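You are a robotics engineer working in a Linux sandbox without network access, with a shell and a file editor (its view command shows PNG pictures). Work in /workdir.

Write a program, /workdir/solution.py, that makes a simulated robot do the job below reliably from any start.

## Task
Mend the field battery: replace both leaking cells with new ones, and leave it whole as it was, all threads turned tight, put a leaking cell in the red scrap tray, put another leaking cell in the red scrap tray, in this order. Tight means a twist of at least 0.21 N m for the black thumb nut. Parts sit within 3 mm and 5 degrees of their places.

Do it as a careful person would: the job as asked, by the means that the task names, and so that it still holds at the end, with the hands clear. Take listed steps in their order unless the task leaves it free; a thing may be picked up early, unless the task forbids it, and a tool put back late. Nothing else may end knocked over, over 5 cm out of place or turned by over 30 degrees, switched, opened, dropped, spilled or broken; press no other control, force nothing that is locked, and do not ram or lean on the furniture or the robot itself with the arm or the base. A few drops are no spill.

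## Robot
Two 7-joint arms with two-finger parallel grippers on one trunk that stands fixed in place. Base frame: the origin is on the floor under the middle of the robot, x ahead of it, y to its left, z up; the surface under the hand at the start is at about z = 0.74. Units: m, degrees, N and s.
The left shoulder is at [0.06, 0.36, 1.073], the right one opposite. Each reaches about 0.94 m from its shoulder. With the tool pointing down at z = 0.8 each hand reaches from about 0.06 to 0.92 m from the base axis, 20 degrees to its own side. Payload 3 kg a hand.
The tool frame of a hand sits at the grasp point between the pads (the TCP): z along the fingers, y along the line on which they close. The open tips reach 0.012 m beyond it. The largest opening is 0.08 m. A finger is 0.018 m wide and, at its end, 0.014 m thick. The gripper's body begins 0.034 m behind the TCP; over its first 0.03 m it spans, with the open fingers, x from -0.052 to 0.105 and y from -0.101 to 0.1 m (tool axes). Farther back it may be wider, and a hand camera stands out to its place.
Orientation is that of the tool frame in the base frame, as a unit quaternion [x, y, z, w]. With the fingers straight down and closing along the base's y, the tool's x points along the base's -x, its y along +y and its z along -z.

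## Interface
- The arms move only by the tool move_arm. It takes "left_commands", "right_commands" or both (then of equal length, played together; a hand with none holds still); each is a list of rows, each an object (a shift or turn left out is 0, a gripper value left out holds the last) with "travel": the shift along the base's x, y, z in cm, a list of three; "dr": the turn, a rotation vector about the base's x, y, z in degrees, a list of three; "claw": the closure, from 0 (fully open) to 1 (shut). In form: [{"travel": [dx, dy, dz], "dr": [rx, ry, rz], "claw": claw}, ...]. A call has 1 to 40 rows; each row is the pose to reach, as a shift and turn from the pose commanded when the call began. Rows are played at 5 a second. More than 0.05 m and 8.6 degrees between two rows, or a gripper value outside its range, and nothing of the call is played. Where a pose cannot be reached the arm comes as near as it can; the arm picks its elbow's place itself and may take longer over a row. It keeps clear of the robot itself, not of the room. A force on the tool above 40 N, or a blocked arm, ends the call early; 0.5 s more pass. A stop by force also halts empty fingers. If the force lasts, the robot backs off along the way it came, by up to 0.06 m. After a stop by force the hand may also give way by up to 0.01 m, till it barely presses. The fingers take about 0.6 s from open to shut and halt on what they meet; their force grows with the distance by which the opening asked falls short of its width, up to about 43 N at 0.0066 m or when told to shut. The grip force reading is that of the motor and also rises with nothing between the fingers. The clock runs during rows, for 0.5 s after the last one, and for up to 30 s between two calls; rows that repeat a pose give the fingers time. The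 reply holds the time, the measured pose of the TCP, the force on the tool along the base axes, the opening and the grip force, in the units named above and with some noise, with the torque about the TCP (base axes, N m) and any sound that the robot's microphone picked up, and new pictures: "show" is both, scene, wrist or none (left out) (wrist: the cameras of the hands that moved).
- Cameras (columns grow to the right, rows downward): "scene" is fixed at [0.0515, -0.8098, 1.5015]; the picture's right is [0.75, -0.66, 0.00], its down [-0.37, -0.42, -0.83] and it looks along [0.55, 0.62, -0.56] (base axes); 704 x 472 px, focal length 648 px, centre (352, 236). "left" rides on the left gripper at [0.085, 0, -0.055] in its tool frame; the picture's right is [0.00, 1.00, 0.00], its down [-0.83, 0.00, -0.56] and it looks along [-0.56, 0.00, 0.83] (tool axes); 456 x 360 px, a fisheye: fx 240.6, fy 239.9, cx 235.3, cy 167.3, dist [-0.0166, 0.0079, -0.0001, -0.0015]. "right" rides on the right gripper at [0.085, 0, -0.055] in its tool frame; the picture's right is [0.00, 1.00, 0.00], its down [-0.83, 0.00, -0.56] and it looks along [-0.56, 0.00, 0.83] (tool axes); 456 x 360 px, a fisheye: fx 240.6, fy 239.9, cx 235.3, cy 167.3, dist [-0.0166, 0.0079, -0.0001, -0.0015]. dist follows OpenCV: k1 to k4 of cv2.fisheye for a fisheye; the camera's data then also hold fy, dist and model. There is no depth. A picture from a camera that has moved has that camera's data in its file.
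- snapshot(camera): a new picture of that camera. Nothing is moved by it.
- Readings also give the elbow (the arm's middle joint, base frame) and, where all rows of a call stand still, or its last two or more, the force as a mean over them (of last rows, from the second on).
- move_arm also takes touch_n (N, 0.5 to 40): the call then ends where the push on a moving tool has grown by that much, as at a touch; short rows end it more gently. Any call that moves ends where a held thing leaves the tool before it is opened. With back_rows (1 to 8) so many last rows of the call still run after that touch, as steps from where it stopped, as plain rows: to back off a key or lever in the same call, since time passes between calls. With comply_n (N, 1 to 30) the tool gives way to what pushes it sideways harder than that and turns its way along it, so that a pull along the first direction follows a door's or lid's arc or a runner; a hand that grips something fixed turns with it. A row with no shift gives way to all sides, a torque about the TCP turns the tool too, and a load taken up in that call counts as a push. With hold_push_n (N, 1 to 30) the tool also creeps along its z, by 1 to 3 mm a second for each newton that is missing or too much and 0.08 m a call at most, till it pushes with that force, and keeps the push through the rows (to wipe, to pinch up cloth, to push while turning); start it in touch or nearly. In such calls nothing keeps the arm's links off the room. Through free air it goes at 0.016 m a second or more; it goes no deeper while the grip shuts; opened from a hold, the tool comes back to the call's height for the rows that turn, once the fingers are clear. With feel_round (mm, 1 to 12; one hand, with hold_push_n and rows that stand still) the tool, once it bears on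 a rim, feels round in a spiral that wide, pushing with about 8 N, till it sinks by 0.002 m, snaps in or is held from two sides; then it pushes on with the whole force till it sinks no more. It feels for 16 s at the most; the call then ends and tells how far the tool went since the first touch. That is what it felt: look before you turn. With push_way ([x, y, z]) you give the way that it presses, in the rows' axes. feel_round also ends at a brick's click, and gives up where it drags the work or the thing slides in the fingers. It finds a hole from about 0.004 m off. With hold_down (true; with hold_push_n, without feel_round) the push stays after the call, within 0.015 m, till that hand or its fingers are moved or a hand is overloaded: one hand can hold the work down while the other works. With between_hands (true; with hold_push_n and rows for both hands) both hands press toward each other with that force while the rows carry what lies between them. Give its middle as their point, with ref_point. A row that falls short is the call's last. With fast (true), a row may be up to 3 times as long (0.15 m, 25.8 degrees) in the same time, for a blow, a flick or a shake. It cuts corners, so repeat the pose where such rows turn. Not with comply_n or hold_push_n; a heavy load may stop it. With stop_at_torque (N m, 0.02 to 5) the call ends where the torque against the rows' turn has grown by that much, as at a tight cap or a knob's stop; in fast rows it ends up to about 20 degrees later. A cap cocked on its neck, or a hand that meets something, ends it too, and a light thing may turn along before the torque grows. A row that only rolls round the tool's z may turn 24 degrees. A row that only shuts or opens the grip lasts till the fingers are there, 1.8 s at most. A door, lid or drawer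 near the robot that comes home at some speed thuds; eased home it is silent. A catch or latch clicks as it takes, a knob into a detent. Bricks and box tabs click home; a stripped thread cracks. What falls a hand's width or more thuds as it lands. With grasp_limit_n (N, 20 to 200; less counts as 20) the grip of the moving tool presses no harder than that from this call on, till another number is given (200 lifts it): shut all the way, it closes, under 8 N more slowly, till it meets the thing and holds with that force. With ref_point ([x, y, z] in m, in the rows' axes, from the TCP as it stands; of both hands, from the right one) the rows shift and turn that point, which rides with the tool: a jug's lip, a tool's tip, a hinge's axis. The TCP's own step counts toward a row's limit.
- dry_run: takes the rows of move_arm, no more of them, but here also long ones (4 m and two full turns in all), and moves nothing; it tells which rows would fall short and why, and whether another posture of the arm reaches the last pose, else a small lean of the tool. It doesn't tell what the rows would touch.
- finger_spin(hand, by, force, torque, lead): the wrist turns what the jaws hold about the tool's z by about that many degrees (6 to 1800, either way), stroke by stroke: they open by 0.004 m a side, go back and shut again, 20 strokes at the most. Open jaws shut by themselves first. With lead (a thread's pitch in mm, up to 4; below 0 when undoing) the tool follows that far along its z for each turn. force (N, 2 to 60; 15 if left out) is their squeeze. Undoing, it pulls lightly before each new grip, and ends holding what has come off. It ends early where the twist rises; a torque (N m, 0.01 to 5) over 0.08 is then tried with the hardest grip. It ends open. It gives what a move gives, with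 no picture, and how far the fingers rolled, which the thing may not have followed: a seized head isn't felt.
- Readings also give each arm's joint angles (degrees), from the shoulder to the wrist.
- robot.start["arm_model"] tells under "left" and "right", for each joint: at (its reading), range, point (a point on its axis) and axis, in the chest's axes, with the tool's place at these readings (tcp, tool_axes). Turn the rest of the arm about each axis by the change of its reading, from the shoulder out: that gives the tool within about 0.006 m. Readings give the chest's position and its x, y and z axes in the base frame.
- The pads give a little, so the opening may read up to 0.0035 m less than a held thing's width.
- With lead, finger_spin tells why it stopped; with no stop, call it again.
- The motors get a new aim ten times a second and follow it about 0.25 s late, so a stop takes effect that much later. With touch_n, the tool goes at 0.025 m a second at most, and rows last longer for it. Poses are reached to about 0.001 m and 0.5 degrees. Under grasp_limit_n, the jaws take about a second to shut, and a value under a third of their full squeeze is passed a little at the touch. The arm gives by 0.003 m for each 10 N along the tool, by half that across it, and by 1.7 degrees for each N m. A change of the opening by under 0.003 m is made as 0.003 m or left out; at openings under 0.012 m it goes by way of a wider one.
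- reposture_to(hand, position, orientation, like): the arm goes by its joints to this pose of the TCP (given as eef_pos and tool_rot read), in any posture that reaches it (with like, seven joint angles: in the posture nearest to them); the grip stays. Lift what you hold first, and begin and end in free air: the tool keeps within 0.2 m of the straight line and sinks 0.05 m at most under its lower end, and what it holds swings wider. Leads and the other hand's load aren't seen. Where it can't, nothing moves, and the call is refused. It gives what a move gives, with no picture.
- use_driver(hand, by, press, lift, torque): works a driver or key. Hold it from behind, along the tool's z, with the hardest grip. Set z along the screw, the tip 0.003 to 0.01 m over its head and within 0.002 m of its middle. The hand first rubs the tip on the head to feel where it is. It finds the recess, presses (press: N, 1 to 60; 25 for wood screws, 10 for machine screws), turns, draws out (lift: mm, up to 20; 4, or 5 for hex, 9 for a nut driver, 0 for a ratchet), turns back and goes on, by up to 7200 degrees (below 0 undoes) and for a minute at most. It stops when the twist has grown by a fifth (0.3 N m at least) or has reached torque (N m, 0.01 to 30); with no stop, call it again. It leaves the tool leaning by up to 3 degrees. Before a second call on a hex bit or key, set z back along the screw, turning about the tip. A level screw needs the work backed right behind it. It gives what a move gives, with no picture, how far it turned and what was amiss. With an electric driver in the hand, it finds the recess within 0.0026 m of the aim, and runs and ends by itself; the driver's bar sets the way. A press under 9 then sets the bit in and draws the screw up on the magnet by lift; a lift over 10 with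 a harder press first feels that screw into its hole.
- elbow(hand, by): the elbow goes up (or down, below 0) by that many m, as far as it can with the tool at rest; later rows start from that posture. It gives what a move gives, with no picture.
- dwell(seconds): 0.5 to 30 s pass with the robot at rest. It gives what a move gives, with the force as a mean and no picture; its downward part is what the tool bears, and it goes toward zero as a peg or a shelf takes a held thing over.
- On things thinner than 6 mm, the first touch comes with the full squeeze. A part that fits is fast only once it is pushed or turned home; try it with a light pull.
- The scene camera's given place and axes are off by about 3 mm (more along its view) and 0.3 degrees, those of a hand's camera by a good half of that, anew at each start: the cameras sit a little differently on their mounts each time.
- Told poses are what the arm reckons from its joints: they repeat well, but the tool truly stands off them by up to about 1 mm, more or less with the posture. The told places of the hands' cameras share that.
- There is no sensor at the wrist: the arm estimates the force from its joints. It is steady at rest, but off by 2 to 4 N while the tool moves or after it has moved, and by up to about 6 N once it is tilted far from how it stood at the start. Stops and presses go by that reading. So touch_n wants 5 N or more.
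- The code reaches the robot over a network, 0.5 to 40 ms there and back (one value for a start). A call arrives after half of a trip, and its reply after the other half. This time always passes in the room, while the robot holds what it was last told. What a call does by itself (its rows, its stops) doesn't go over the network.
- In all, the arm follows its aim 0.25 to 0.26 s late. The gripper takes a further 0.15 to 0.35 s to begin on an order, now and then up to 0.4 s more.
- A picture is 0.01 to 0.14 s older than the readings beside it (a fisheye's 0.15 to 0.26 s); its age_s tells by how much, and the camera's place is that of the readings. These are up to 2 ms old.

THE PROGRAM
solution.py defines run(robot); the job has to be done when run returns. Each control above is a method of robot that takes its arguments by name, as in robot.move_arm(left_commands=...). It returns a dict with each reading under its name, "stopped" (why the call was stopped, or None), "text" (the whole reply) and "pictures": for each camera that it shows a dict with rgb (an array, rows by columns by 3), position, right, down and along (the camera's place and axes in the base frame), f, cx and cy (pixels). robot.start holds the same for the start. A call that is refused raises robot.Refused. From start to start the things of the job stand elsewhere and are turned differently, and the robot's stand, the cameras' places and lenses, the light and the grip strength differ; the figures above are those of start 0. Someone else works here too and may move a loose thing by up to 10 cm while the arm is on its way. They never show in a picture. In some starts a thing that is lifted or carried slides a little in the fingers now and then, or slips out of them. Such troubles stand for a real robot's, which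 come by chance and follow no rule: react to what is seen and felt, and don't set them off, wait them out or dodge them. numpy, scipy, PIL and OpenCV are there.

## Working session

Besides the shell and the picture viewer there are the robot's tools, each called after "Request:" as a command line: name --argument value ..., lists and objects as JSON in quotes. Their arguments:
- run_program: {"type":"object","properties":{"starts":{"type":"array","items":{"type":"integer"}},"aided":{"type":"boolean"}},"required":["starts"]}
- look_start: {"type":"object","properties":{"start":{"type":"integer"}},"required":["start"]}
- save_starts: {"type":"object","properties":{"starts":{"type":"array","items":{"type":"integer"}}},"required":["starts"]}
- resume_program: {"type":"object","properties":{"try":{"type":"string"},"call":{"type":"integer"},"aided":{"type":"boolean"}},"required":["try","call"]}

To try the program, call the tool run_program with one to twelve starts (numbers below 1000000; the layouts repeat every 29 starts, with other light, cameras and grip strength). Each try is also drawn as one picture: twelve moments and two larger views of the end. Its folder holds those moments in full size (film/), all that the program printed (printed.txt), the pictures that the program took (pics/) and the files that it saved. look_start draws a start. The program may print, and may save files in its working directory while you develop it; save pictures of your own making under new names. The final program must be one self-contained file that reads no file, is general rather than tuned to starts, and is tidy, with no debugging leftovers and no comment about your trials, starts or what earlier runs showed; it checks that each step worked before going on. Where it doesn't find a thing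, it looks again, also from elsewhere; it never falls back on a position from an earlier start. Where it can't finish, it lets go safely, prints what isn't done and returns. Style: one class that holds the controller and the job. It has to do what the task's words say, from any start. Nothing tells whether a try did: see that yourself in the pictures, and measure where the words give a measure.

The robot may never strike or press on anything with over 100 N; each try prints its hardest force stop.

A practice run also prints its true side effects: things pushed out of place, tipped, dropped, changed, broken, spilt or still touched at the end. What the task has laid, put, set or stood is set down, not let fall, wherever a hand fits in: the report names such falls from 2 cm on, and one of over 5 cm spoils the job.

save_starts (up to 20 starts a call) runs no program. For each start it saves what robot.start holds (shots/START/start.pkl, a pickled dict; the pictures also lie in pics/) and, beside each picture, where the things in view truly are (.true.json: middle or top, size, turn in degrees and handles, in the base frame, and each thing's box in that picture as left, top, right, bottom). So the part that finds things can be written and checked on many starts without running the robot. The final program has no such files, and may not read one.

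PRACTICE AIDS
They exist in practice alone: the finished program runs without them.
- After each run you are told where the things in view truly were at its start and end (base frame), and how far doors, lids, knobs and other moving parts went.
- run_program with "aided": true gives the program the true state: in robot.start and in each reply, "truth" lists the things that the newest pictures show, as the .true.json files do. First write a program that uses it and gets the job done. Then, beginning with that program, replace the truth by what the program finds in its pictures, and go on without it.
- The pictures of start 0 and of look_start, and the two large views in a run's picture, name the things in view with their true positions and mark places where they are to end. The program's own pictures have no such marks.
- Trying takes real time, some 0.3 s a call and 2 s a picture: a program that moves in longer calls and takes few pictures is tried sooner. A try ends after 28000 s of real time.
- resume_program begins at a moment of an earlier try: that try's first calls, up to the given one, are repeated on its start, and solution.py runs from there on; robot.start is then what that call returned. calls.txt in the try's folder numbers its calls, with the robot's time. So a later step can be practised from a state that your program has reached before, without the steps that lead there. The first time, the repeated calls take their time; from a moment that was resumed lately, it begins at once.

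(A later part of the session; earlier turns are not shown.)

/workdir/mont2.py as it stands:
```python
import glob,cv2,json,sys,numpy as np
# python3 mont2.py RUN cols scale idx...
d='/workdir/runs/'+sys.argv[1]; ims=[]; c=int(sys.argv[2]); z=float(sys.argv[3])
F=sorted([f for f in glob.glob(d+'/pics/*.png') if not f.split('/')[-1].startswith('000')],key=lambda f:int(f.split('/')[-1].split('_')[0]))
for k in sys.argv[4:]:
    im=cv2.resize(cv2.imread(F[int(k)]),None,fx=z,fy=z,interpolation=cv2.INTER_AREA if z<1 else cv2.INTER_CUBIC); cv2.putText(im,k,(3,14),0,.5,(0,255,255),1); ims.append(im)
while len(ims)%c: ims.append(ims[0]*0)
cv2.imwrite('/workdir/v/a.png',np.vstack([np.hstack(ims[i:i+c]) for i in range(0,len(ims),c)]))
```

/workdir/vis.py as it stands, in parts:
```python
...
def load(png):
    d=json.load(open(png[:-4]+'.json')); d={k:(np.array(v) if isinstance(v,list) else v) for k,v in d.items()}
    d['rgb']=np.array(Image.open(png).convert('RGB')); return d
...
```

```bash
cd /workdir; python3 mont2.py 047_start87 4 0.8 86 87 88 89 90 91 92 93 94 95 96 97; python3 - <<'E'
import glob
F=sorted([f for f in glob.glob('/workdir/runs/047_start87/pics/*.png') if not f.split('/')[-1].startswith('000')],key=lambda f:int(f.split('/')[-1].split('_')[0]))
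print([(i,F[i].split('/')[-1]) for i in range(84,100)])
E
sed -n '600,640p' runs/047_start87/calls.txt | cut -c1-220
```

```text
[(84, '535_left.png'), (85, '575_left.png'), (86, '580_right.png'), (87, '583_right.png'), (88, '610_right.png'), (89, '616_left.png'), (90, '621_left.png'), (91, '624_left.png'), (92, '627_left.png'), (93, '630_left.png'), (94, '633_left.png'), (95, '635_left.png'), (96, '639_right.png'), (97, '641_right.png'), (98, '645_right.png'), (99, '651_right.png')]
600 908.1 s move_arm
601 908.2 s snapshot
602 908.2 s dry_run
603 911.3 s move_arm
604 911.3 s snapshot
605 911.3 s dry_run
606 914.4 s move_arm
607 914.4 s snapshot
608 914.5 s dry_run
609 917.6 s move_arm
610 917.6 s snapshot
611 918.3 s move_arm
612 923.6 s move_arm
613 923.6 s snapshot
614 925.1 s move_arm
615 925.1 s snapshot
616 927.7 s move_arm
617 928.4 s move_arm
618 930.8 s move_arm
619 930.8 s snapshot
620 932.4 s move_arm
621 932.4 s snapshot
622 940.0 s move_arm
623 940.2 s dry_run
624 940.2 s dry_run
625 940.2 s dry_run
626 940.3 s dry_run
627 940.3 s dry_run
628 940.3 s dry_run
629 940.3 s dry_run
630 940.3 s dry_run
631 940.3 s dry_run
632 940.3 s dry_run
633 940.3 s dry_run
634 940.3 s dry_run
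635 940.3 s dry_run
636 940.3 s dry_run
637 940.3 s dry_run
638 940.3 s dry_run
639 941.0 s move_arm
640 941.7 s move_arm
```

View /workdir/v/a.png

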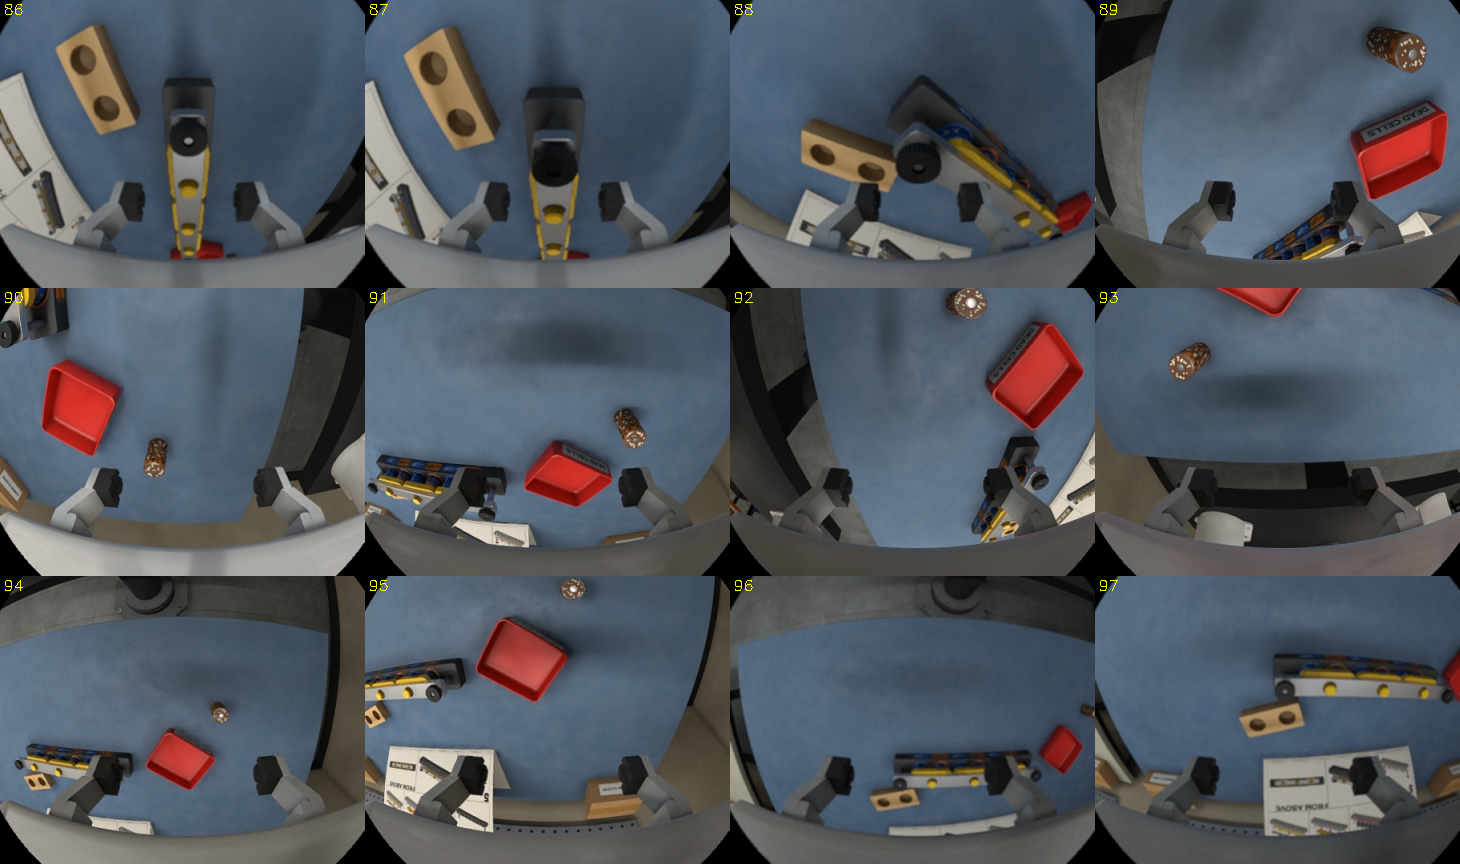

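```bash
cd /workdir; python3 mont2.py 047_start87 6 0.56 $(seq 34 63)
```

```text
(no output)
```

View /workdir/v/a.png

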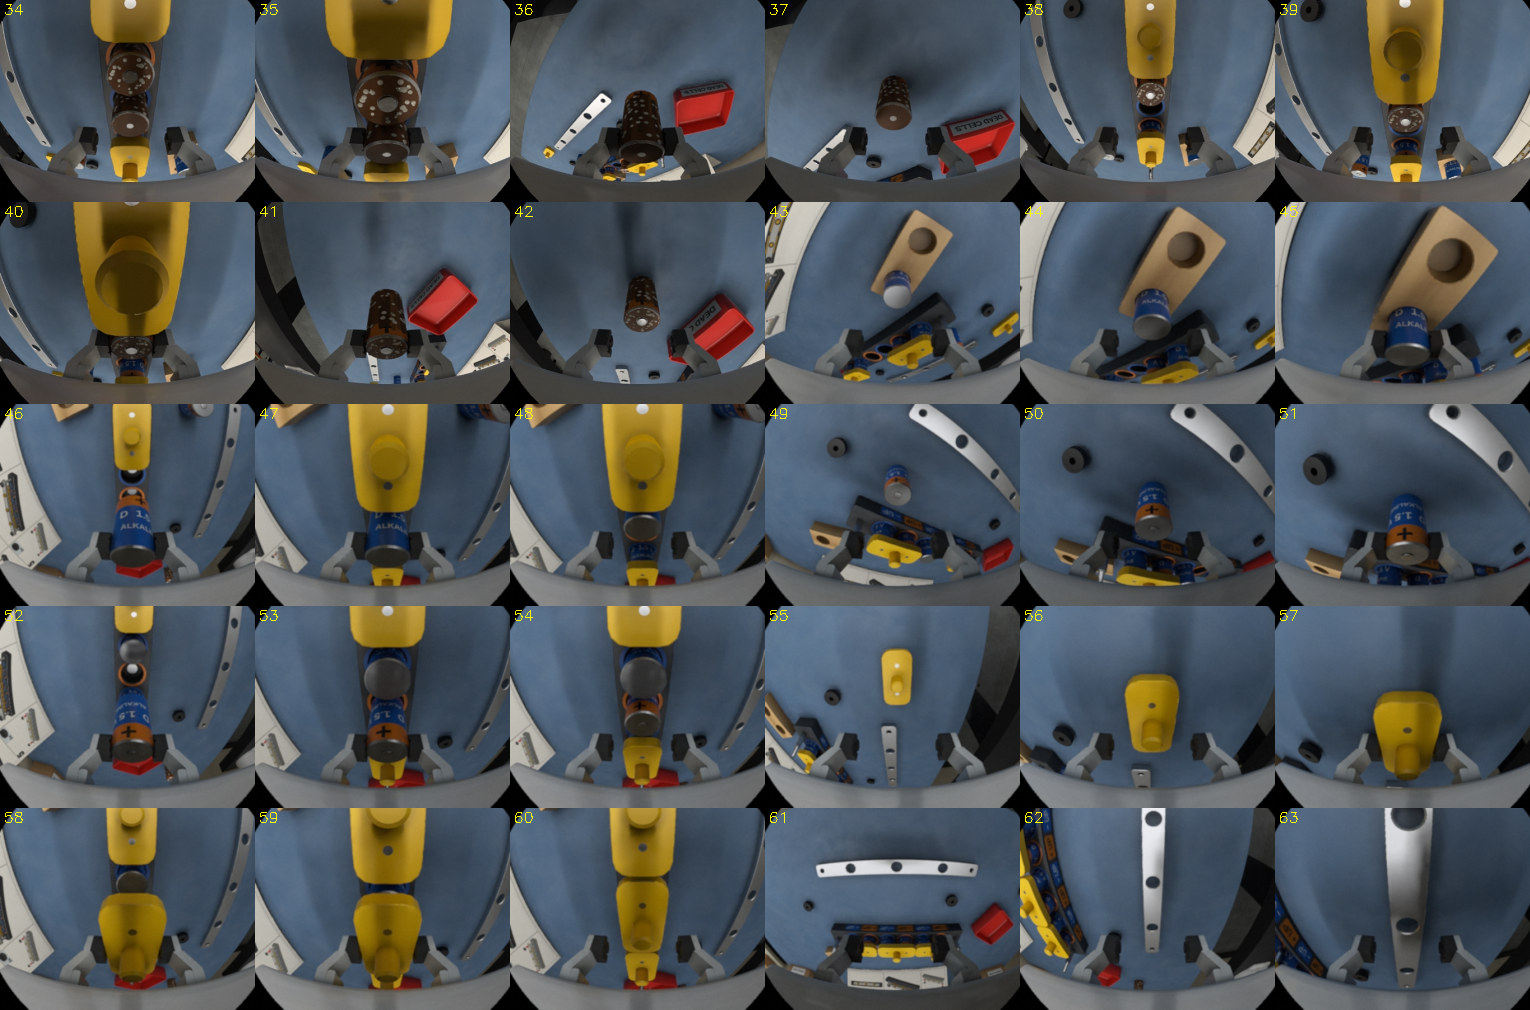

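```bash
cd /workdir; python3 - <<'E'
import glob,json
F=sorted([f for f in glob.glob('/workdir/runs/047_start87/pics/*.png') if not f.split('/')[-1].startswith('000')],key=lambda f:int(f.split('/')[-1].split('_')[0]))
import numpy as np
for i in range(33,46):
    j=json.load(open(F[i][:-4]+'.json'))
    p=np.array(j['position']); r=np.array(j['right']); d=np.array(j['down']); a=np.array(j['along'])
    # tool axes
    x=-0.83*d-0.56*a; z=-0.56*d+0.83*a
    tcp=p-0.085*x+0.055*z
    print(i,F[i].split('/')[-1],tcp.round(3),'yaw',round(np.degrees(np.arctan2(-x[1],-x[0]))))
E
python3 mont2.py 047_start87 3 1.1 36 37 38 41 42 89; sed -n '215,275p' runs/047_start87/calls.txt | tr '\n' ';'
```

```text
33 241_left.png [ 0.685 -0.121  0.873] yaw -90
34 244_left.png [ 0.686 -0.122  0.829] yaw -90
35 248_left.png [ 0.685 -0.123  0.801] yaw -90
36 253_left.png [0.497 0.177 0.912] yaw -45
37 258_left.png [0.498 0.174 0.823] yaw -45
38 264_left.png [ 0.686 -0.077  0.873] yaw -90
39 267_left.png [ 0.686 -0.078  0.832] yaw -90
40 270_left.png [ 0.685 -0.077  0.805] yaw -90
41 275_left.png [0.544 0.288 0.918] yaw -90
42 281_left.png [0.544 0.288 0.827] yaw -90
43 287_right.png [ 0.781 -0.254  0.873] yaw 135
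44 290_right.png [ 0.78  -0.253  0.825] yaw 135
45 293_right.png [ 0.781 -0.254  0.799] yaw 135
215 371.4 s snapshot;216 373.1 s move_arm;217 374.4 s move_arm;218 374.5 s dry_run;219 377.2 s move_arm;220 377.2 s snapshot;221 382.6 s move_arm;222 384.5 s move_arm;223 385.4 s move_arm;224 386.4 s move_arm;225 386.4 s snapshot;226 387.9 s move_arm;227 387.9 s dry_run;228 390.2 s move_arm;229 391.4 s move_arm;230 391.4 s snapshot;231 392.5 s move_arm;232 394.8 s move_arm;233 394.8 s snapshot;234 396.7 s move_arm;235 398.3 s move_arm;236 398.3 s snapshot;237 400.1 s move_arm;238 401.4 s move_arm;239 401.4 s dry_run;240 404.1 s move_arm;241 404.2 s snapshot;242 409.5 s move_arm;243 411.8 s move_arm;244 412.7 s move_arm;245 413.6 s move_arm;246 413.6 s snapshot;247 414.8 s move_arm;248 417.9 s move_arm;249 418.0 s dry_run;250 422.1 s move_arm;251 422.8 s move_arm;252 422.8 s snapshot;253 423.8 s move_arm;254 426.3 s move_arm;255 426.3 s snapshot;256 428.1 s move_arm;257 430.2 s move_arm;258 430.2 s snapshot;259 431.9 s move_arm;260 433.2 s move_arm;261 435.2 s move_arm;262 435.2 s snapshot;263 436.6 s move_arm;264 440.5 s move_arm;265 440.5 s snapshot;266 441.7 s move_arm;267 445.9 s move_arm;268 447.0 s move_arm;269 447.9 s move_arm;270 447.9 s snapshot;271 449.2 s move_arm;272 449.4 s dry_run;273 451.7 s move_arm;274 452.8 s move_arm;275 452.8 s snapshot;
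```

View /workdir/v/a.png

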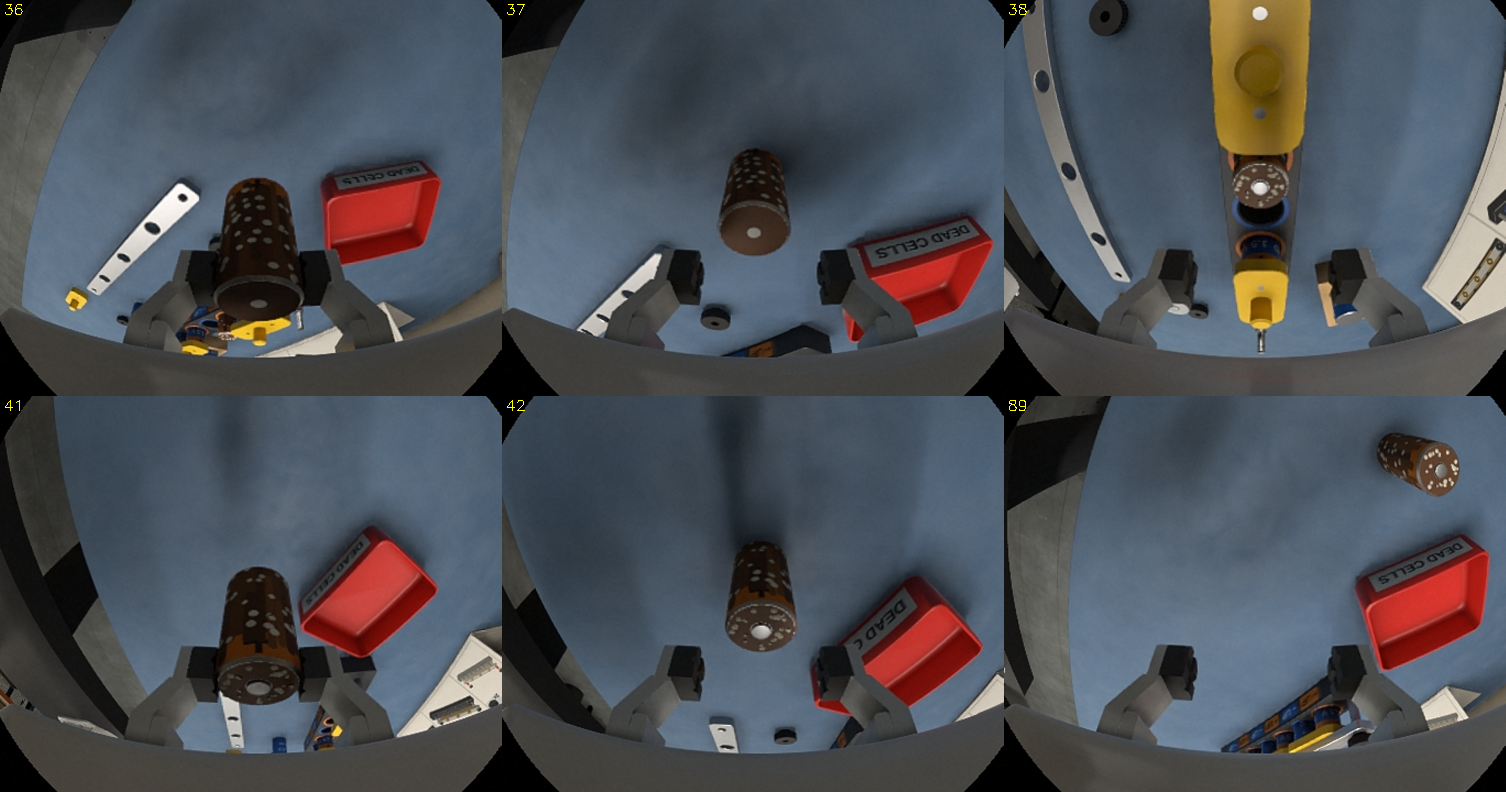

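View /workdir/runs/047_start87/film.png

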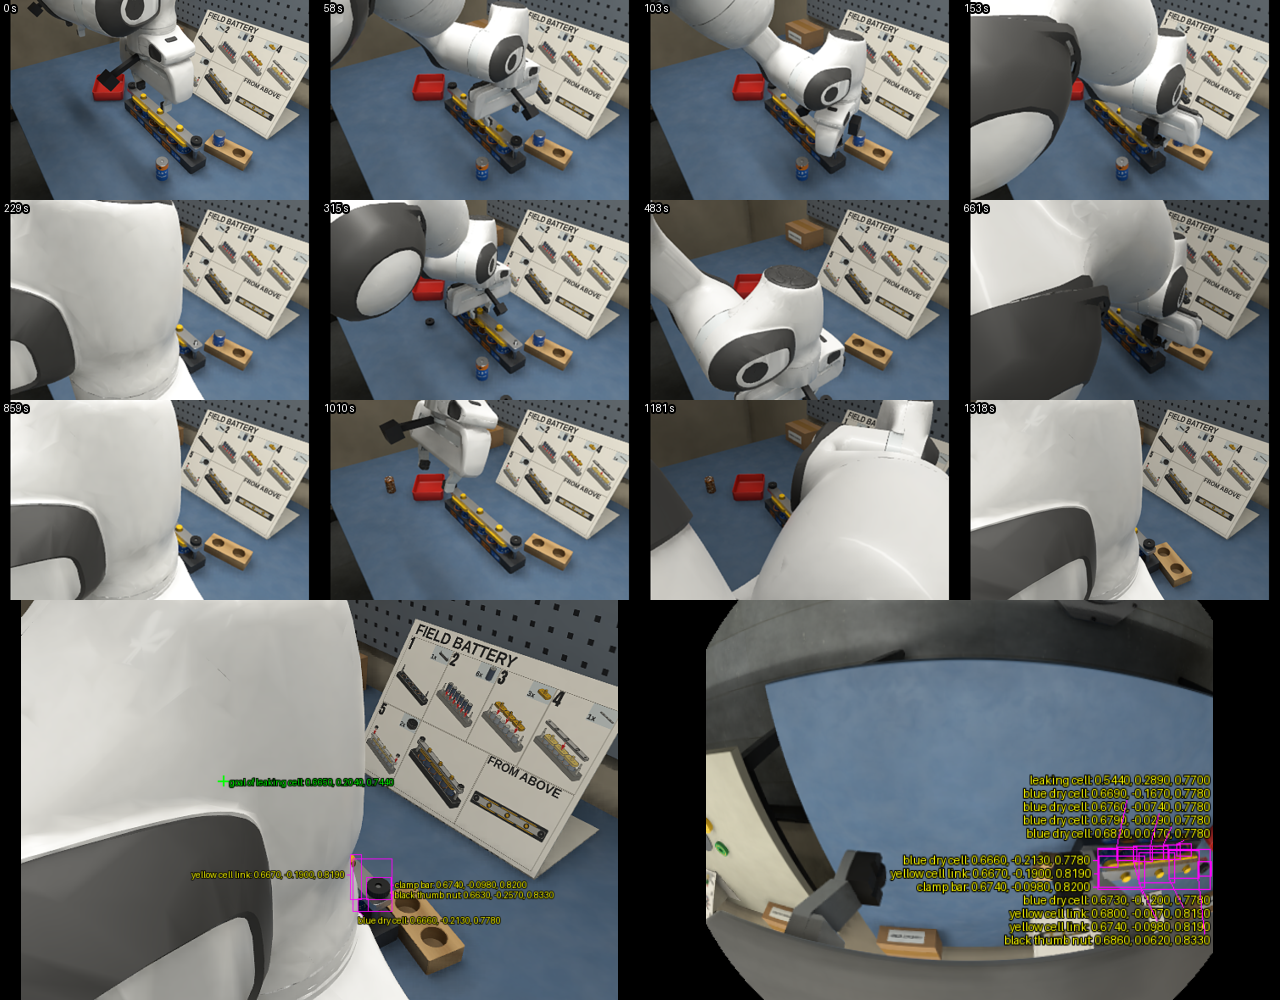

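```bash
cd /workdir; ls runs/047_start87/film; python3 mont2.py 047_start87 6 0.56 $(seq 61 88)
```

```text
00_0s.png
01_58s.png
02_103s.png
03_153s.png
04_229s.png
05_315s.png
06_483s.png
07_661s.png
08_859s.png
09_1010s.png
10_1181s.png
11_1318s.png
```

View /workdir/v/a.png

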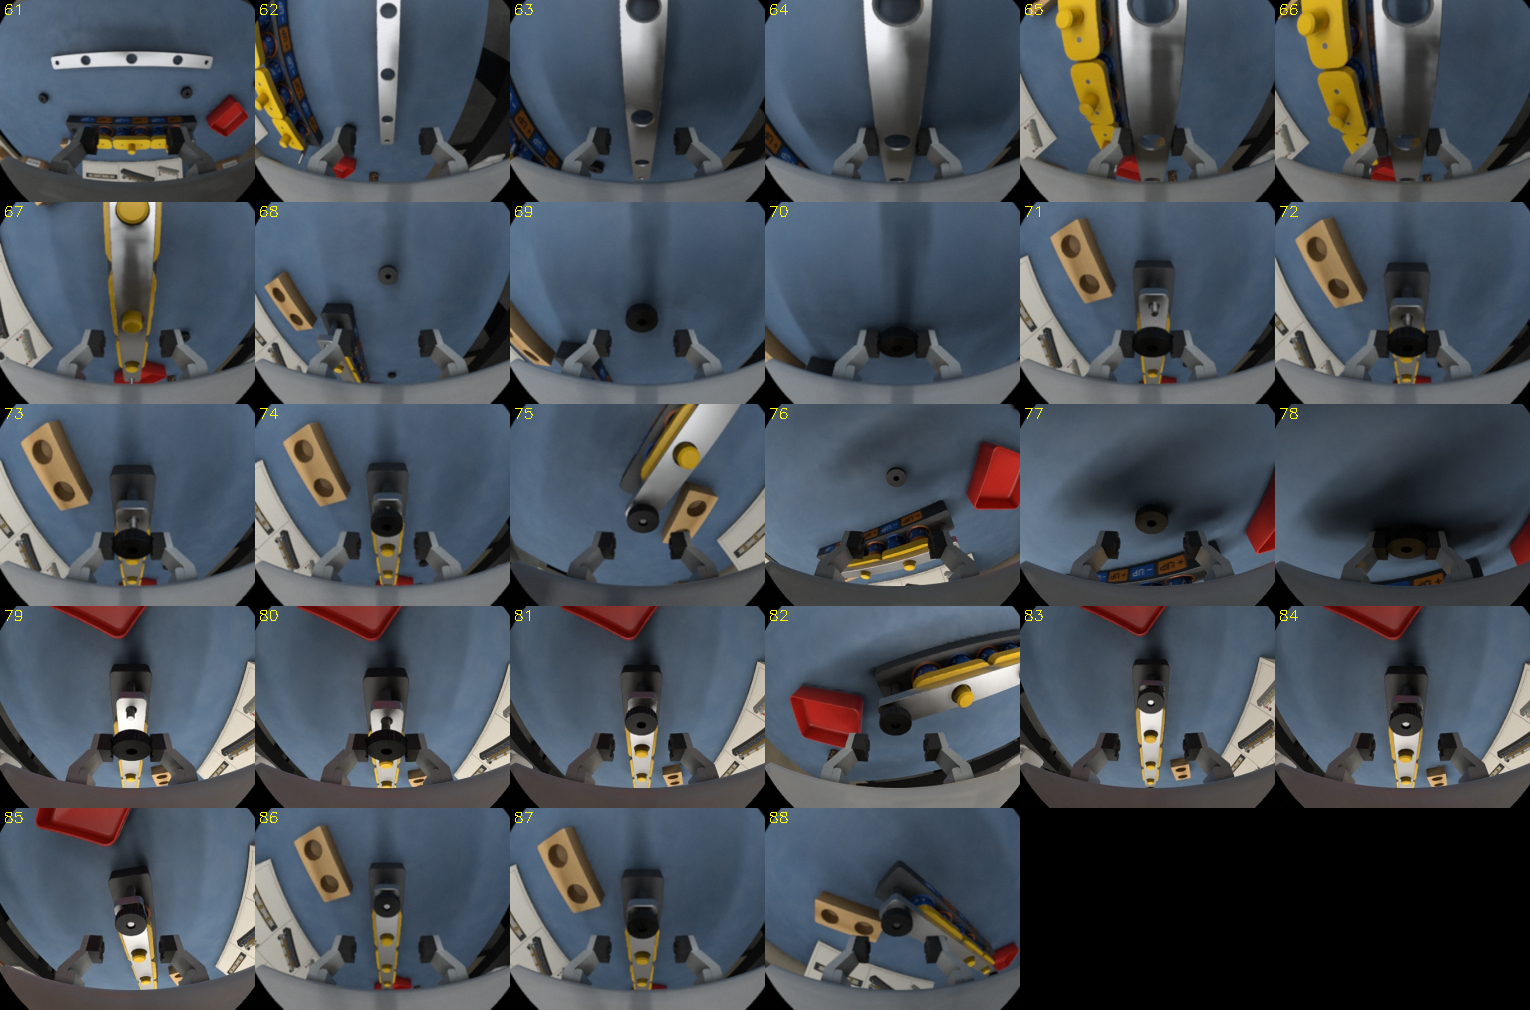

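```bash
cd /workdir; grep snapshot runs/047_start87/calls.txt | awk '{print NR-1, $0}' | sed -n '34,48p' | tr '\n' ';'; echo; sed -n '165,235p' runs/047_start87/calls.txt | tr '\n' ';'; head -3 runs/047_start87/calls.txt
```

```text
33 209 364.3 s snapshot;34 212 367.8 s snapshot;35 215 371.4 s snapshot;36 220 377.2 s snapshot;37 225 386.4 s snapshot;38 230 391.4 s snapshot;39 233 394.8 s snapshot;40 236 398.3 s snapshot;41 241 404.2 s snapshot;42 246 413.6 s snapshot;43 252 422.8 s snapshot;44 255 426.3 s snapshot;45 258 430.2 s snapshot;46 262 435.2 s snapshot;47 265 440.5 s snapshot;
165 307.9 s move_arm;166 307.9 s snapshot;167 309.1 s move_arm;168 311.0 s move_arm;169 311.0 s snapshot;170 313.0 s move_arm;171 314.6 s move_arm;172 314.6 s snapshot;173 316.4 s move_arm;174 317.3 s move_arm;175 317.4 s dry_run;176 319.1 s move_arm;177 319.1 s snapshot;178 324.6 s move_arm;179 327.0 s move_arm;180 328.1 s move_arm;181 329.0 s move_arm;182 329.0 s snapshot;183 330.4 s move_arm;184 330.4 s dry_run;185 332.2 s move_arm;186 333.1 s move_arm;187 333.1 s snapshot;188 334.2 s move_arm;189 336.1 s move_arm;190 336.1 s snapshot;191 338.1 s move_arm;192 339.7 s move_arm;193 339.7 s snapshot;194 341.1 s move_arm;195 342.2 s move_arm;196 342.2 s dry_run;197 344.8 s move_arm;198 344.8 s snapshot;199 350.2 s move_arm;200 352.4 s move_arm;201 353.3 s move_arm;202 354.2 s move_arm;203 354.2 s snapshot;204 355.6 s move_arm;205 358.7 s move_arm;206 358.7 s dry_run;207 363.2 s move_arm;208 364.3 s move_arm;209 364.3 s snapshot;210 365.5 s move_arm;211 367.8 s move_arm;212 367.8 s snapshot;213 369.8 s move_arm;214 371.4 s move_arm;215 371.4 s snapshot;216 373.1 s move_arm;217 374.4 s move_arm;218 374.5 s dry_run;219 377.2 s move_arm;220 377.2 s snapshot;221 382.6 s move_arm;222 384.5 s move_arm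;223 385.4 s move_arm;224 386.4 s move_arm;225 386.4 s snapshot;226 387.9 s move_arm;227 387.9 s dry_run;228 390.2 s move_arm;229 391.4 s move_arm;230 391.4 s snapshot;231 392.5 s move_arm;232 394.8 s move_arm;233 394.8 s snapshot;234 396.7 s move_arm;235 398.3 s move_arm;1 2.7 s move_arm
2 5.0 s move_arm
3 5.7 s move_arm
```

```bash
cd /workdir; cat > probe.py <<'E'
import numpy as np
def run(robot):
    def show(tag, r):
        print(tag, r["t"], r["left_eef_pos"], r["left_elbow"], r["left_joint angles"], [t for t in r.get("truth", []) if "leak" in str(t)])
    show("start", robot.start)
    show("scene", robot.snapshot(camera="scene"))
    show("left", robot.snapshot(camera="left"))
    p = np.array(robot.start["left_eef_pos"])
    up = max(0, 1.0 - p[2])
    r = robot.move_arm(left_commands=[{"travel": [0, 0, 100 * up * k / 10]} for k in range(1, 11)])
    d = np.array([.5, .2]) - p[:2]
    r = robot.move_arm(left_commands=[{"travel": [100 * d[0] * k / 15, 100 * d[1] * k / 15, 0]} for k in range(1, 16)], show="both")
    show("above", r)
E
cp probe.py solution.py
```

```text
(no output)
```

Request:
resume_program --try "047_start87" --call 246 --aided true

```text
start 87: the program crashed; ended at 414 s after 1 calls; force stops 0; side effects: cells leaky1 on the floor; picture: runs/048_start87/film.png
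truly, at the start (base frame, m): blue dry cell middle [0.685, 0.015, 0.778], turned -90.0 degrees; blue dry cell middle [0.685, -0.031, 0.778], turned -90.0 degrees; blue dry cell middle [0.593, -0.238, 0.77], turned 37.0 degrees; blue dry cell middle [0.781, -0.253, 0.776], turned -74.0 degrees; blue dry cell middle [0.685, -0.169, 0.778], turned -90.0 degrees; blue dry cell middle [0.685, -0.215, 0.778], turned -90.0 degrees; yellow cell link middle [0.685, -0.008, 0.819], turned -90.0 degrees; yellow cell link middle [0.685, -0.1, 0.819], turned -90.0 degrees; yellow cell link middle [0.685, -0.192, 0.819], turned -90.0 degrees; clamp bar middle [0.685, -0.1, 0.82], turned -90.0 degrees; black thumb nut middle [0.685, 0.06, 0.833], turned -90.0 degrees; black thumb nut middle [0.685, -0.26, 0.833], turned -90.0 degrees; leaking cell middle [0.685, -0.077, 0.778], turned -90.0 degrees; leaking cell middle [0.685, -0.123, 0.778], turned -90.0 degrees; cells scrap top [0.665, 0.204, 0.744], turned -123.0 degrees; cell holder middle [0.685, -0.1, 0.789], turned -90.0 degrees
truly, at the end (base frame, m): blue dry cell middle [0.685, 0.016, 0.778], turned -90.0 degrees; blue dry cell middle [0.685, -0.03, 0.778], turned -90.0 degrees; blue dry cell middle [0.593, -0.238, 0.77], turned 37.0 degrees; blue dry cell middle [0.781, -0.253, 0.776], turned -74.0 degrees; blue dry cell middle [0.685, -0.168, 0.778], turned -90.0 degrees; blue dry cell middle [0.684, -0.214, 0.778], turned -90.0 degrees; yellow cell link middle [0.685, -0.007, 0.819], turned -90.0 degrees; yellow cell link middle [0.48, -0.368, 0.758], turned -90.0 degrees; yellow cell link middle [0.685, -0.191, 0.819], turned -90.0 degrees; clamp bar middle [0.497, -0.096, 0.746], turned -90.0 degrees; black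 thumb nut middle [0.577, 0.032, 0.748], turned -102.0 degrees; black thumb nut middle [0.592, -0.338, 0.748], turned -148.0 degrees; leaking cell middle [0.544, 0.289, 0.77], turned -90.0 degrees; cells scrap top [0.665, 0.204, 0.744], turned -123.0 degrees; red scrap tray middle [0.665, 0.204, 0.76], turned -123.0 degrees; cell holder middle [0.685, -0.099, 0.789], turned -90.0 degrees
start 413.6 [0.5434, 0.2882, 0.8269] [0.227, 0.3248, 1.3519] [14.6, 16.8, -5.6, 139.4, 3.2, 23.9, -83.6] [{'name': 'leaking cell', 'centre': [0.544, 0.289, 0.77], 'size': [0.033, 0.033, 0.061], 'yaw': -90.0, 'tilt': 0, 'foot_top_z': [0.74, 0.801]}, {'name': 'leaking cell', 'centre': [0.488, 0.386, 0.017], 'size': [0.033, 0.033, 0.061], 'yaw': -91.0, 'tilt': 90, 'foot_top_z': [-0.004, 0.038]}]
Traceback (most recent call last):
  File "solution.py", line 6, in run
    show("scene", robot.snapshot(camera="scene"))
    ~~~~^^^^^^^^^^^^^^^^^^^^^^^^^^^^^^^^^^^^^^^^^
  File "solution.py", line 4, in show
    print(tag, r["t"], r["left_eef_pos"], r["left_elbow"], r["left_joint angles"], [t for t in r.get("truth", []) if "leak" in str(t)])
               ~^^^^^
KeyError: 't'
```

```bash
cd /workdir; cp solution_047.py solution.py
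```

```text
(no output)
```

```bash
cd /workdir; cat > probe.py <<'E'
import numpy as np
def run(robot):
    def show(tag, r):
        print(tag, r.get("t"), r.get("left_eef_pos"), r.get("left_elbow"), r.get("left_joint angles"), [(t["centre"], t["tilt"]) for t in r.get("truth", []) if "leaking" in t["name"]])
    show("start", robot.start)
    print(robot.start.get("text", "")[:600])
    show("scene", robot.snapshot(camera="scene"))
    show("left", robot.snapshot(camera="left"))
    show("right", robot.snapshot(camera="right"))
E
cp probe.py solution.py
```

```text
(no output)
```

Request:
resume_program --try "047_start87" --call 228 --aided true

```text
start 87: the program ran to its end; ended at 390 s after 3 calls; force stops 0; side effects: cells leaky1 on the floor; picture: runs/049_start87/film.png
truly, at the start (base frame, m): blue dry cell middle [0.685, 0.015, 0.778], turned -90.0 degrees; blue dry cell middle [0.685, -0.031, 0.778], turned -90.0 degrees; blue dry cell middle [0.593, -0.238, 0.77], turned 37.0 degrees; blue dry cell middle [0.781, -0.253, 0.776], turned -74.0 degrees; blue dry cell middle [0.685, -0.169, 0.778], turned -90.0 degrees; blue dry cell middle [0.685, -0.215, 0.778], turned -90.0 degrees; yellow cell link middle [0.685, -0.008, 0.819], turned -90.0 degrees; yellow cell link middle [0.685, -0.1, 0.819], turned -90.0 degrees; yellow cell link middle [0.685, -0.192, 0.819], turned -90.0 degrees; clamp bar middle [0.685, -0.1, 0.82], turned -90.0 degrees; black thumb nut middle [0.685, 0.06, 0.833], turned -90.0 degrees; black thumb nut middle [0.685, -0.26, 0.833], turned -90.0 degrees; leaking cell middle [0.685, -0.077, 0.778], turned -90.0 degrees; leaking cell middle [0.685, -0.123, 0.778], turned -90.0 degrees;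 cells scrap top [0.665, 0.204, 0.744], turned -123.0 degrees; cell holder middle [0.685, -0.1, 0.789], turned -90.0 degrees
truly, at the end (base frame, m): blue dry cell middle [0.685, 0.016, 0.778], turned -90.0 degrees; blue dry cell middle [0.685, -0.03, 0.778], turned -90.0 degrees; blue dry cell middle [0.593, -0.238, 0.77], turned 37.0 degrees; blue dry cell middle [0.781, -0.253, 0.776], turned -74.0 degrees; blue dry cell middle [0.685, -0.168, 0.778], turned -90.0 degrees; blue dry cell middle [0.684, -0.214, 0.778], turned -90.0 degrees; yellow cell link middle [0.685, -0.007, 0.819], turned -90.0 degrees; yellow cell link middle [0.48, -0.368, 0.758], turned -90.0 degrees; yellow cell link middle [0.685, -0.191, 0.819], turned -90.0 degrees; clamp bar middle [0.497, -0.096, 0.746], turned -90.0 degrees; black thumb nut middle [0.577, 0.032, 0.748], turned -102.0 degrees; black thumb nut middle [0.592, -0.338, 0.748], turned -148.0 degrees; leaking cell middle [0.685, -0.076, 0.778], turned -90.0 degrees; cells scrap top [0.665, 0.204, 0.744], turned -123.0 degrees; cell holder middle [0.685, -0.099, 0.789], turned -90.0 degrees; spare cell block middle [0.79, -0.284, 0.755], turned -74.0 degrees
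start 390.2 [0.6856, -0.0764, 0.8724] [0.31, 0.1922, 1.1988] [33.3, 52.7, 2.5, 67.2, -2.2, 60.3, -54.4] [([0.685, -0.076, 0.778], 0), ([0.488, 0.386, 0.017], 90)]
t: 390.2
left_eef_pos: [0.6856, -0.0764, 0.8724]
left_tool_rot: [0.709, 0.705, -0.001, -0.001]
left_wrist_force: [1.1, -0.6, 1.0]
left_ft_torque: [-0.03, -0.06, -0.08]
left_grip_width: 0.049
left_grip_force: 0.2
left_joint angles: [33.3, 52.7, 2.5, 67.2, -2.2, 60.3, -54.4]
left_elbow: [0.31, 0.1922, 1.1988]
right_eef_pos: [0.3798, -0.4801, 1.0203]
right_tool_rot: [0.0, 1.0, 0.003, 0.001]
right_wrist_force: [0.5, -0.7, -0.5]
right_ft_torque: [-0.06, 0.19, -0.06]
right_grip_width: 0.0578
right_grip_force: 0.1
right_joint angles: [-51.9, -39.0, 31.4, 158.2, 22.9, 58.7, -39.0]
right_elbow: [0.0049
scene None None None None [([0.685, -0.076, 0.778], 0), ([0.488, 0.386, 0.017], 90)]
left None None None None [([0.685, -0.076, 0.778], 0), ([0.488, 0.386, 0.017], 90)]
right None None None None [([0.685, -0.076, 0.778], 0)]
```

```bash
cd /workdir; cp solution_047.py solution.py
```

```text
(no output)
```

```bash
cd /workdir; cat > probe.py <<'E'
import numpy as np
def run(robot):
    def show(tag, r):
        print(tag, r.get("t"), r.get("left_eef_pos"), r.get("left_elbow"), [(t["centre"], t["tilt"]) for t in r.get("truth", []) if "leaking" in t["name"]])
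    show("start", robot.start)
    show("left", robot.snapshot(camera="left"))
    for k in range(6):
        r = robot.move_arm(left_commands=[{}], show="both")
        show(k, r)
E
cp probe.py solution.py
```

```text
(no output)
```

Request:
resume_program --try "047_start87" --call 225 --aided true

```text
start 87: the program ran to its end; ended at 391 s after 7 calls; force stops 0; side effects: cells leaky1 on the floor; picture: runs/050_start87/film.png
truly, at the start (base frame, m): blue dry cell middle [0.685, 0.015, 0.778], turned -90.0 degrees; blue dry cell middle [0.685, -0.031, 0.778], turned -90.0 degrees; blue dry cell middle [0.593, -0.238, 0.77], turned 37.0 degrees; blue dry cell middle [0.781, -0.253, 0.776], turned -74.0 degrees; blue dry cell middle [0.685, -0.169, 0.778], turned -90.0 degrees; blue dry cell middle [0.685, -0.215, 0.778], turned -90.0 degrees; yellow cell link middle [0.685, -0.008, 0.819], turned -90.0 degrees; yellow cell link middle [0.685, -0.1, 0.819], turned -90.0 degrees; yellow cell link middle [0.685, -0.192, 0.819], turned -90.0 degrees; clamp bar middle [0.685, -0.1, 0.82], turned -90.0 degrees; black thumb nut middle [0.685, 0.06, 0.833], turned -90.0 degrees; black thumb nut middle [0.685, -0.26, 0.833], turned -90.0 degrees; leaking cell middle [0.685, -0.077, 0.778], turned -90.0 degrees; leaking cell middle [0.685, -0.123, 0.778], turned -90.0 degrees; cells scrap top [0.665, 0.204, 0.744], turned -123.0 degrees; cell holder middle [0.685, -0.1, 0.789], turned -90.0 degrees
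truly, at the end (base frame, m): blue dry cell middle [0.685, 0.016, 0.778], turned -90.0 degrees; blue dry cell middle [0.685, -0.03, 0.778], turned -90.0 degrees; blue dry cell middle [0.593, -0.238, 0.77], turned 37.0 degrees; blue dry cell middle [0.781, -0.253, 0.776], turned -74.0 degrees; blue dry cell middle [0.685, -0.168, 0.778], turned -90.0 degrees; blue dry cell middle [0.684, -0.214, 0.778], turned -90.0 degrees; yellow cell link middle [0.685, -0.007, 0.819], turned -90.0 degrees; yellow cell link middle [0.48, -0.368, 0.758], turned -90.0 degrees; yellow cell link middle [0.685, -0.191, 0.819], turned -90.0 degrees; clamp bar middle [0.497, -0.096, 0.746], turned -90.0 degrees; black thumb nut middle [0.577, 0.032, 0.748], turned -102.0 degrees; black thumb nut middle [0.592, -0.338, 0.748], turned -148.0 degrees; leaking cell middle [0.685, -0.076, 0.778], turned -90.0 degrees; cells scrap top [0.665, 0.204, 0.744], turned -123.0 degrees; red scrap tray middle [0.665, 0.204, 0.76], turned -123.0 degrees; cell holder middle [0.685, -0.099, 0.789], turned -90.0 degrees
start 386.4 [0.4973, 0.1748, 0.8227] [0.208, 0.2778, 1.3519] [([0.685, -0.076, 0.778], 0), ([0.493, 0.176, 0.763], 180)]
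left None None None [([0.685, -0.076, 0.778], 0), ([0.493, 0.176, 0.763], 180)]
0 387.1 [0.4973, 0.1747, 0.8225] [0.208, 0.2778, 1.3519] [([0.685, -0.076, 0.778], 0), ([0.379, 0.343, 0.749], 180)]
1 387.8 [0.4973, 0.1747, 0.8225] [0.208, 0.2778, 1.3519] [([0.685, -0.076, 0.778], 0), ([0.348, 0.342, 0.749], 179)]
2 388.5 [0.4973, 0.1747, 0.8225] [0.208, 0.2778, 1.3519] [([0.685, -0.076, 0.778], 0), ([0.331, 0.378, 0.08], 42)]
3 389.2 [0.4973, 0.1747, 0.8225] [0.208, 0.2778, 1.3519] [([0.685, -0.076, 0.778], 0), ([0.488, 0.386, 0.017], 90)]
4 390.0 [0.4973, 0.1747, 0.8225] [0.208, 0.2778, 1.3519] [([0.685, -0.076, 0.778], 0), ([0.488, 0.386, 0.017], 90)]
5 390.7 [0.4973, 0.1747, 0.8225] [0.208, 0.2778, 1.3519] [([0.685, -0.076, 0.778], 0), ([0.488, 0.386, 0.017], 90)]
```

```bash
cd /workdir; cp solution_047.py solution.py
```

```text
(no output)
```

```bash
cd /workdir; cat > probe.py <<'E'
import numpy as np
def run(robot):
    def cell(r):
        return [(t["centre"], t["tilt"]) for t in r.get("truth", []) if "leaking" in t["name"] and abs(t["centre"][0]-.685)>.02]
    def show(tag, r):
        print(tag, r.get("t"), r.get("left_eef_pos"), r.get("left_wrist_force"), r.get("left_grip_width"), r.get("stopped"), cell(r))
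    show("start", robot.start)
    r = robot.move_arm(left_commands=[{"claw": 1-.049/.08}]); show("open", r)
    for k in range(8):
        r = robot.move_arm(left_commands=[{}])
        show(k, r)
E
cp probe.py solution.py
```

```text
(no output)
```

Request:
resume_program --try "047_start87" --call 222 --aided true

```text
start 87: the program ran to its end; ended at 391 s after 9 calls; force stops 0; side effects: none; picture: runs/051_start87/film.png
truly, at the start (base frame, m): blue dry cell middle [0.685, 0.015, 0.778], turned -90.0 degrees; blue dry cell middle [0.685, -0.031, 0.778], turned -90.0 degrees; blue dry cell middle [0.593, -0.238, 0.77], turned 37.0 degrees; blue dry cell middle [0.781, -0.253, 0.776], turned -74.0 degrees; blue dry cell middle [0.685, -0.169, 0.778], turned -90.0 degrees; blue dry cell middle [0.685, -0.215, 0.778], turned -90.0 degrees; yellow cell link middle [0.685, -0.008, 0.819], turned -90.0 degrees; yellow cell link middle [0.685, -0.1, 0.819], turned -90.0 degrees; yellow cell link middle [0.685, -0.192, 0.819], turned -90.0 degrees; clamp bar middle [0.685, -0.1, 0.82], turned -90.0 degrees; black thumb nut middle [0.685, 0.06, 0.833], turned -90.0 degrees; black thumb nut middle [0.685, -0.26, 0.833], turned -90.0 degrees; leaking cell middle [0.685, -0.077, 0.778], turned -90.0 degrees; leaking cell middle [0.685, -0.123, 0.778], turned -90.0 degrees; cells scrap top [0.665, 0.204, 0.744], turned -123.0 degrees; cell holder middle [0.685, -0.1, 0.789], turned -90.0 degrees
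truly, at the end (base frame, m): blue dry cell middle [0.685, 0.016, 0.778], turned -90.0 degrees; blue dry cell middle [0.685, -0.03, 0.778], turned -90.0 degrees; blue dry cell middle [0.593, -0.238, 0.77], turned 37.0 degrees; blue dry cell middle [0.781, -0.253, 0.776], turned -74.0 degrees; blue dry cell middle [0.685, -0.168, 0.778], turned -90.0 degrees; blue dry cell middle [0.684, -0.214, 0.778], turned -90.0 degrees; yellow cell link middle [0.685, -0.007, 0.819], turned -90.0 degrees; yellow cell link middle [0.48, -0.368, 0.758], turned -90.0 degrees; yellow cell link middle [0.685, -0.191, 0.819], turned -90.0 degrees; clamp bar middle [0.497, -0.096, 0.746], turned -90.0 degrees; black thumb nut middle [0.577, 0.032, 0.748], turned -102.0 degrees; black thumb nut middle [0.592, -0.338, 0.748], turned -148.0 degrees; leaking cell middle [0.685, -0.076, 0.778], turned -90.0 degrees; leaking cell middle [0.361, 0.363, 0.746], turned -46.0 degrees; cells scrap top [0.665, 0.204, 0.744], turned -123.0 degrees; red scrap tray middle [0.665, 0.204, 0.76], turned -123.0 degrees
start 384.5 [0.4979, 0.1738, 0.7926] [2.2, -1.4, 1.9] 0.033 stopped in row 7 (left hand): the force on the tool changed by as much as was asked; the commanded pose now lies on the row's line, as far along as the tool got [([0.497, 0.175, 0.771], 176)]
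open 385.4 [0.4979, 0.1738, 0.7926] [2.3, -1.5, 2.0] 0.049 None [([0.493, 0.175, 0.768], 180)]
0 386.1 [0.4979, 0.1738, 0.7926] [2.2, -1.7, 1.8] 0.049 None [([0.493, 0.175, 0.766], 180)]
1 386.9 [0.4979, 0.1738, 0.7926] [2.3, -1.8, 1.9] 0.049 None [([0.41, 0.3, 0.75], 180)]
2 387.6 [0.4979, 0.1738, 0.7926] [2.1, -1.5, 1.9] 0.049 None [([0.349, 0.371, 0.749], 180)]
3 388.3 [0.4979, 0.1738, 0.7926] [2.1, -1.5, 1.9] 0.049 None [([0.361, 0.384, 0.746], 179)]
4 389.0 [0.4979, 0.1738, 0.7926] [2.2, -1.6, 1.9] 0.049 None [([0.349, 0.37, 0.746], 179)]
5 389.7 [0.4979, 0.1738, 0.7926] [2.2, -1.6, 1.8] 0.049 None [([0.348, 0.37, 0.746], 180)]
6 390.4 [0.4979, 0.1738, 0.7926] [2.1, -1.6, 1.9] 0.049 None [([0.351, 0.371, 0.746], 179)]
7 391.1 [0.4979, 0.1738, 0.7926] [2.0, -1.7, 2.0] 0.049 None [([0.361, 0.363, 0.746], 179)]
```

```bash
cd /workdir; cp solution_047.py solution.py
```

```text
(no output)
```

```bash
cd /workdir; cat > probe.py <<'E'
import numpy as np
from scipy.spatial.transform import Rotation as R
def run(robot):
    st = {"r": robot.start}
    def cell():
        return [(np.array(t["centre"]), t["tilt"]) for t in st["r"].get("truth", []) if "leaking" in t["name"] and abs(t["centre"][0]-.685)>.02][0]
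    def mv(rows, **k):
        st["r"] = robot.move_arm(left_commands=rows, **k)
    def pos(): return np.array(st["r"]["left_eef_pos"])
    def go(p, dr=(0,0,0), step=.03, **k):
        d = p - pos(); n = int(np.linalg.norm(d)/step)+1
        mv([{"travel": (100*d*i/n).tolist(), "dr": (np.array(dr)*i/n).tolist()} for i in range(1, n+1)], **k)
    rng = np.random.default_rng(0)
    spots = [(.497+dx, .175+dy) for dx, dy in [(.03,0),(0,.03),(-.03,0),(.01,0),(0,.01),(-.01,0),(0,-.01),(.003,0),(0,.003),(0,0),(0,0),(0,0)]]
    for i, s in enumerate(spots * 2):
        lean = np.zeros(3) if i == 0 else np.array([*(4 * np.array([np.cos(a := rng.uniform(0, 6.3)), np.sin(a)])), 0])
        go(np.array([*s, .802]), lean)
        go(pos() - (0, 0, .022), step=.0015, touch_n=6)
        before, force = cell(), st["r"]["left_wrist_force"]
        mv([{"claw": 1-.049/.08}]); z = []
        for k in range(3):
            mv([{}]); z.append(cell())
        print(i, np.round(s,3), before, force, "->", [(c[2], t) for c, t in z], z[-1][0], flush=True)
        if z[-1][0][2] < .765 or np.linalg.norm(z[-1][0][:2]-s) > .02: break
        go(z[-1][0] + (0, 0, .022), -lean)
        mv([{"claw": 1}], grasp_limit_n=200)
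        go(pos() + (0, 0, .012))
E
cp probe.py solution.py
```

```text
(no output)
```

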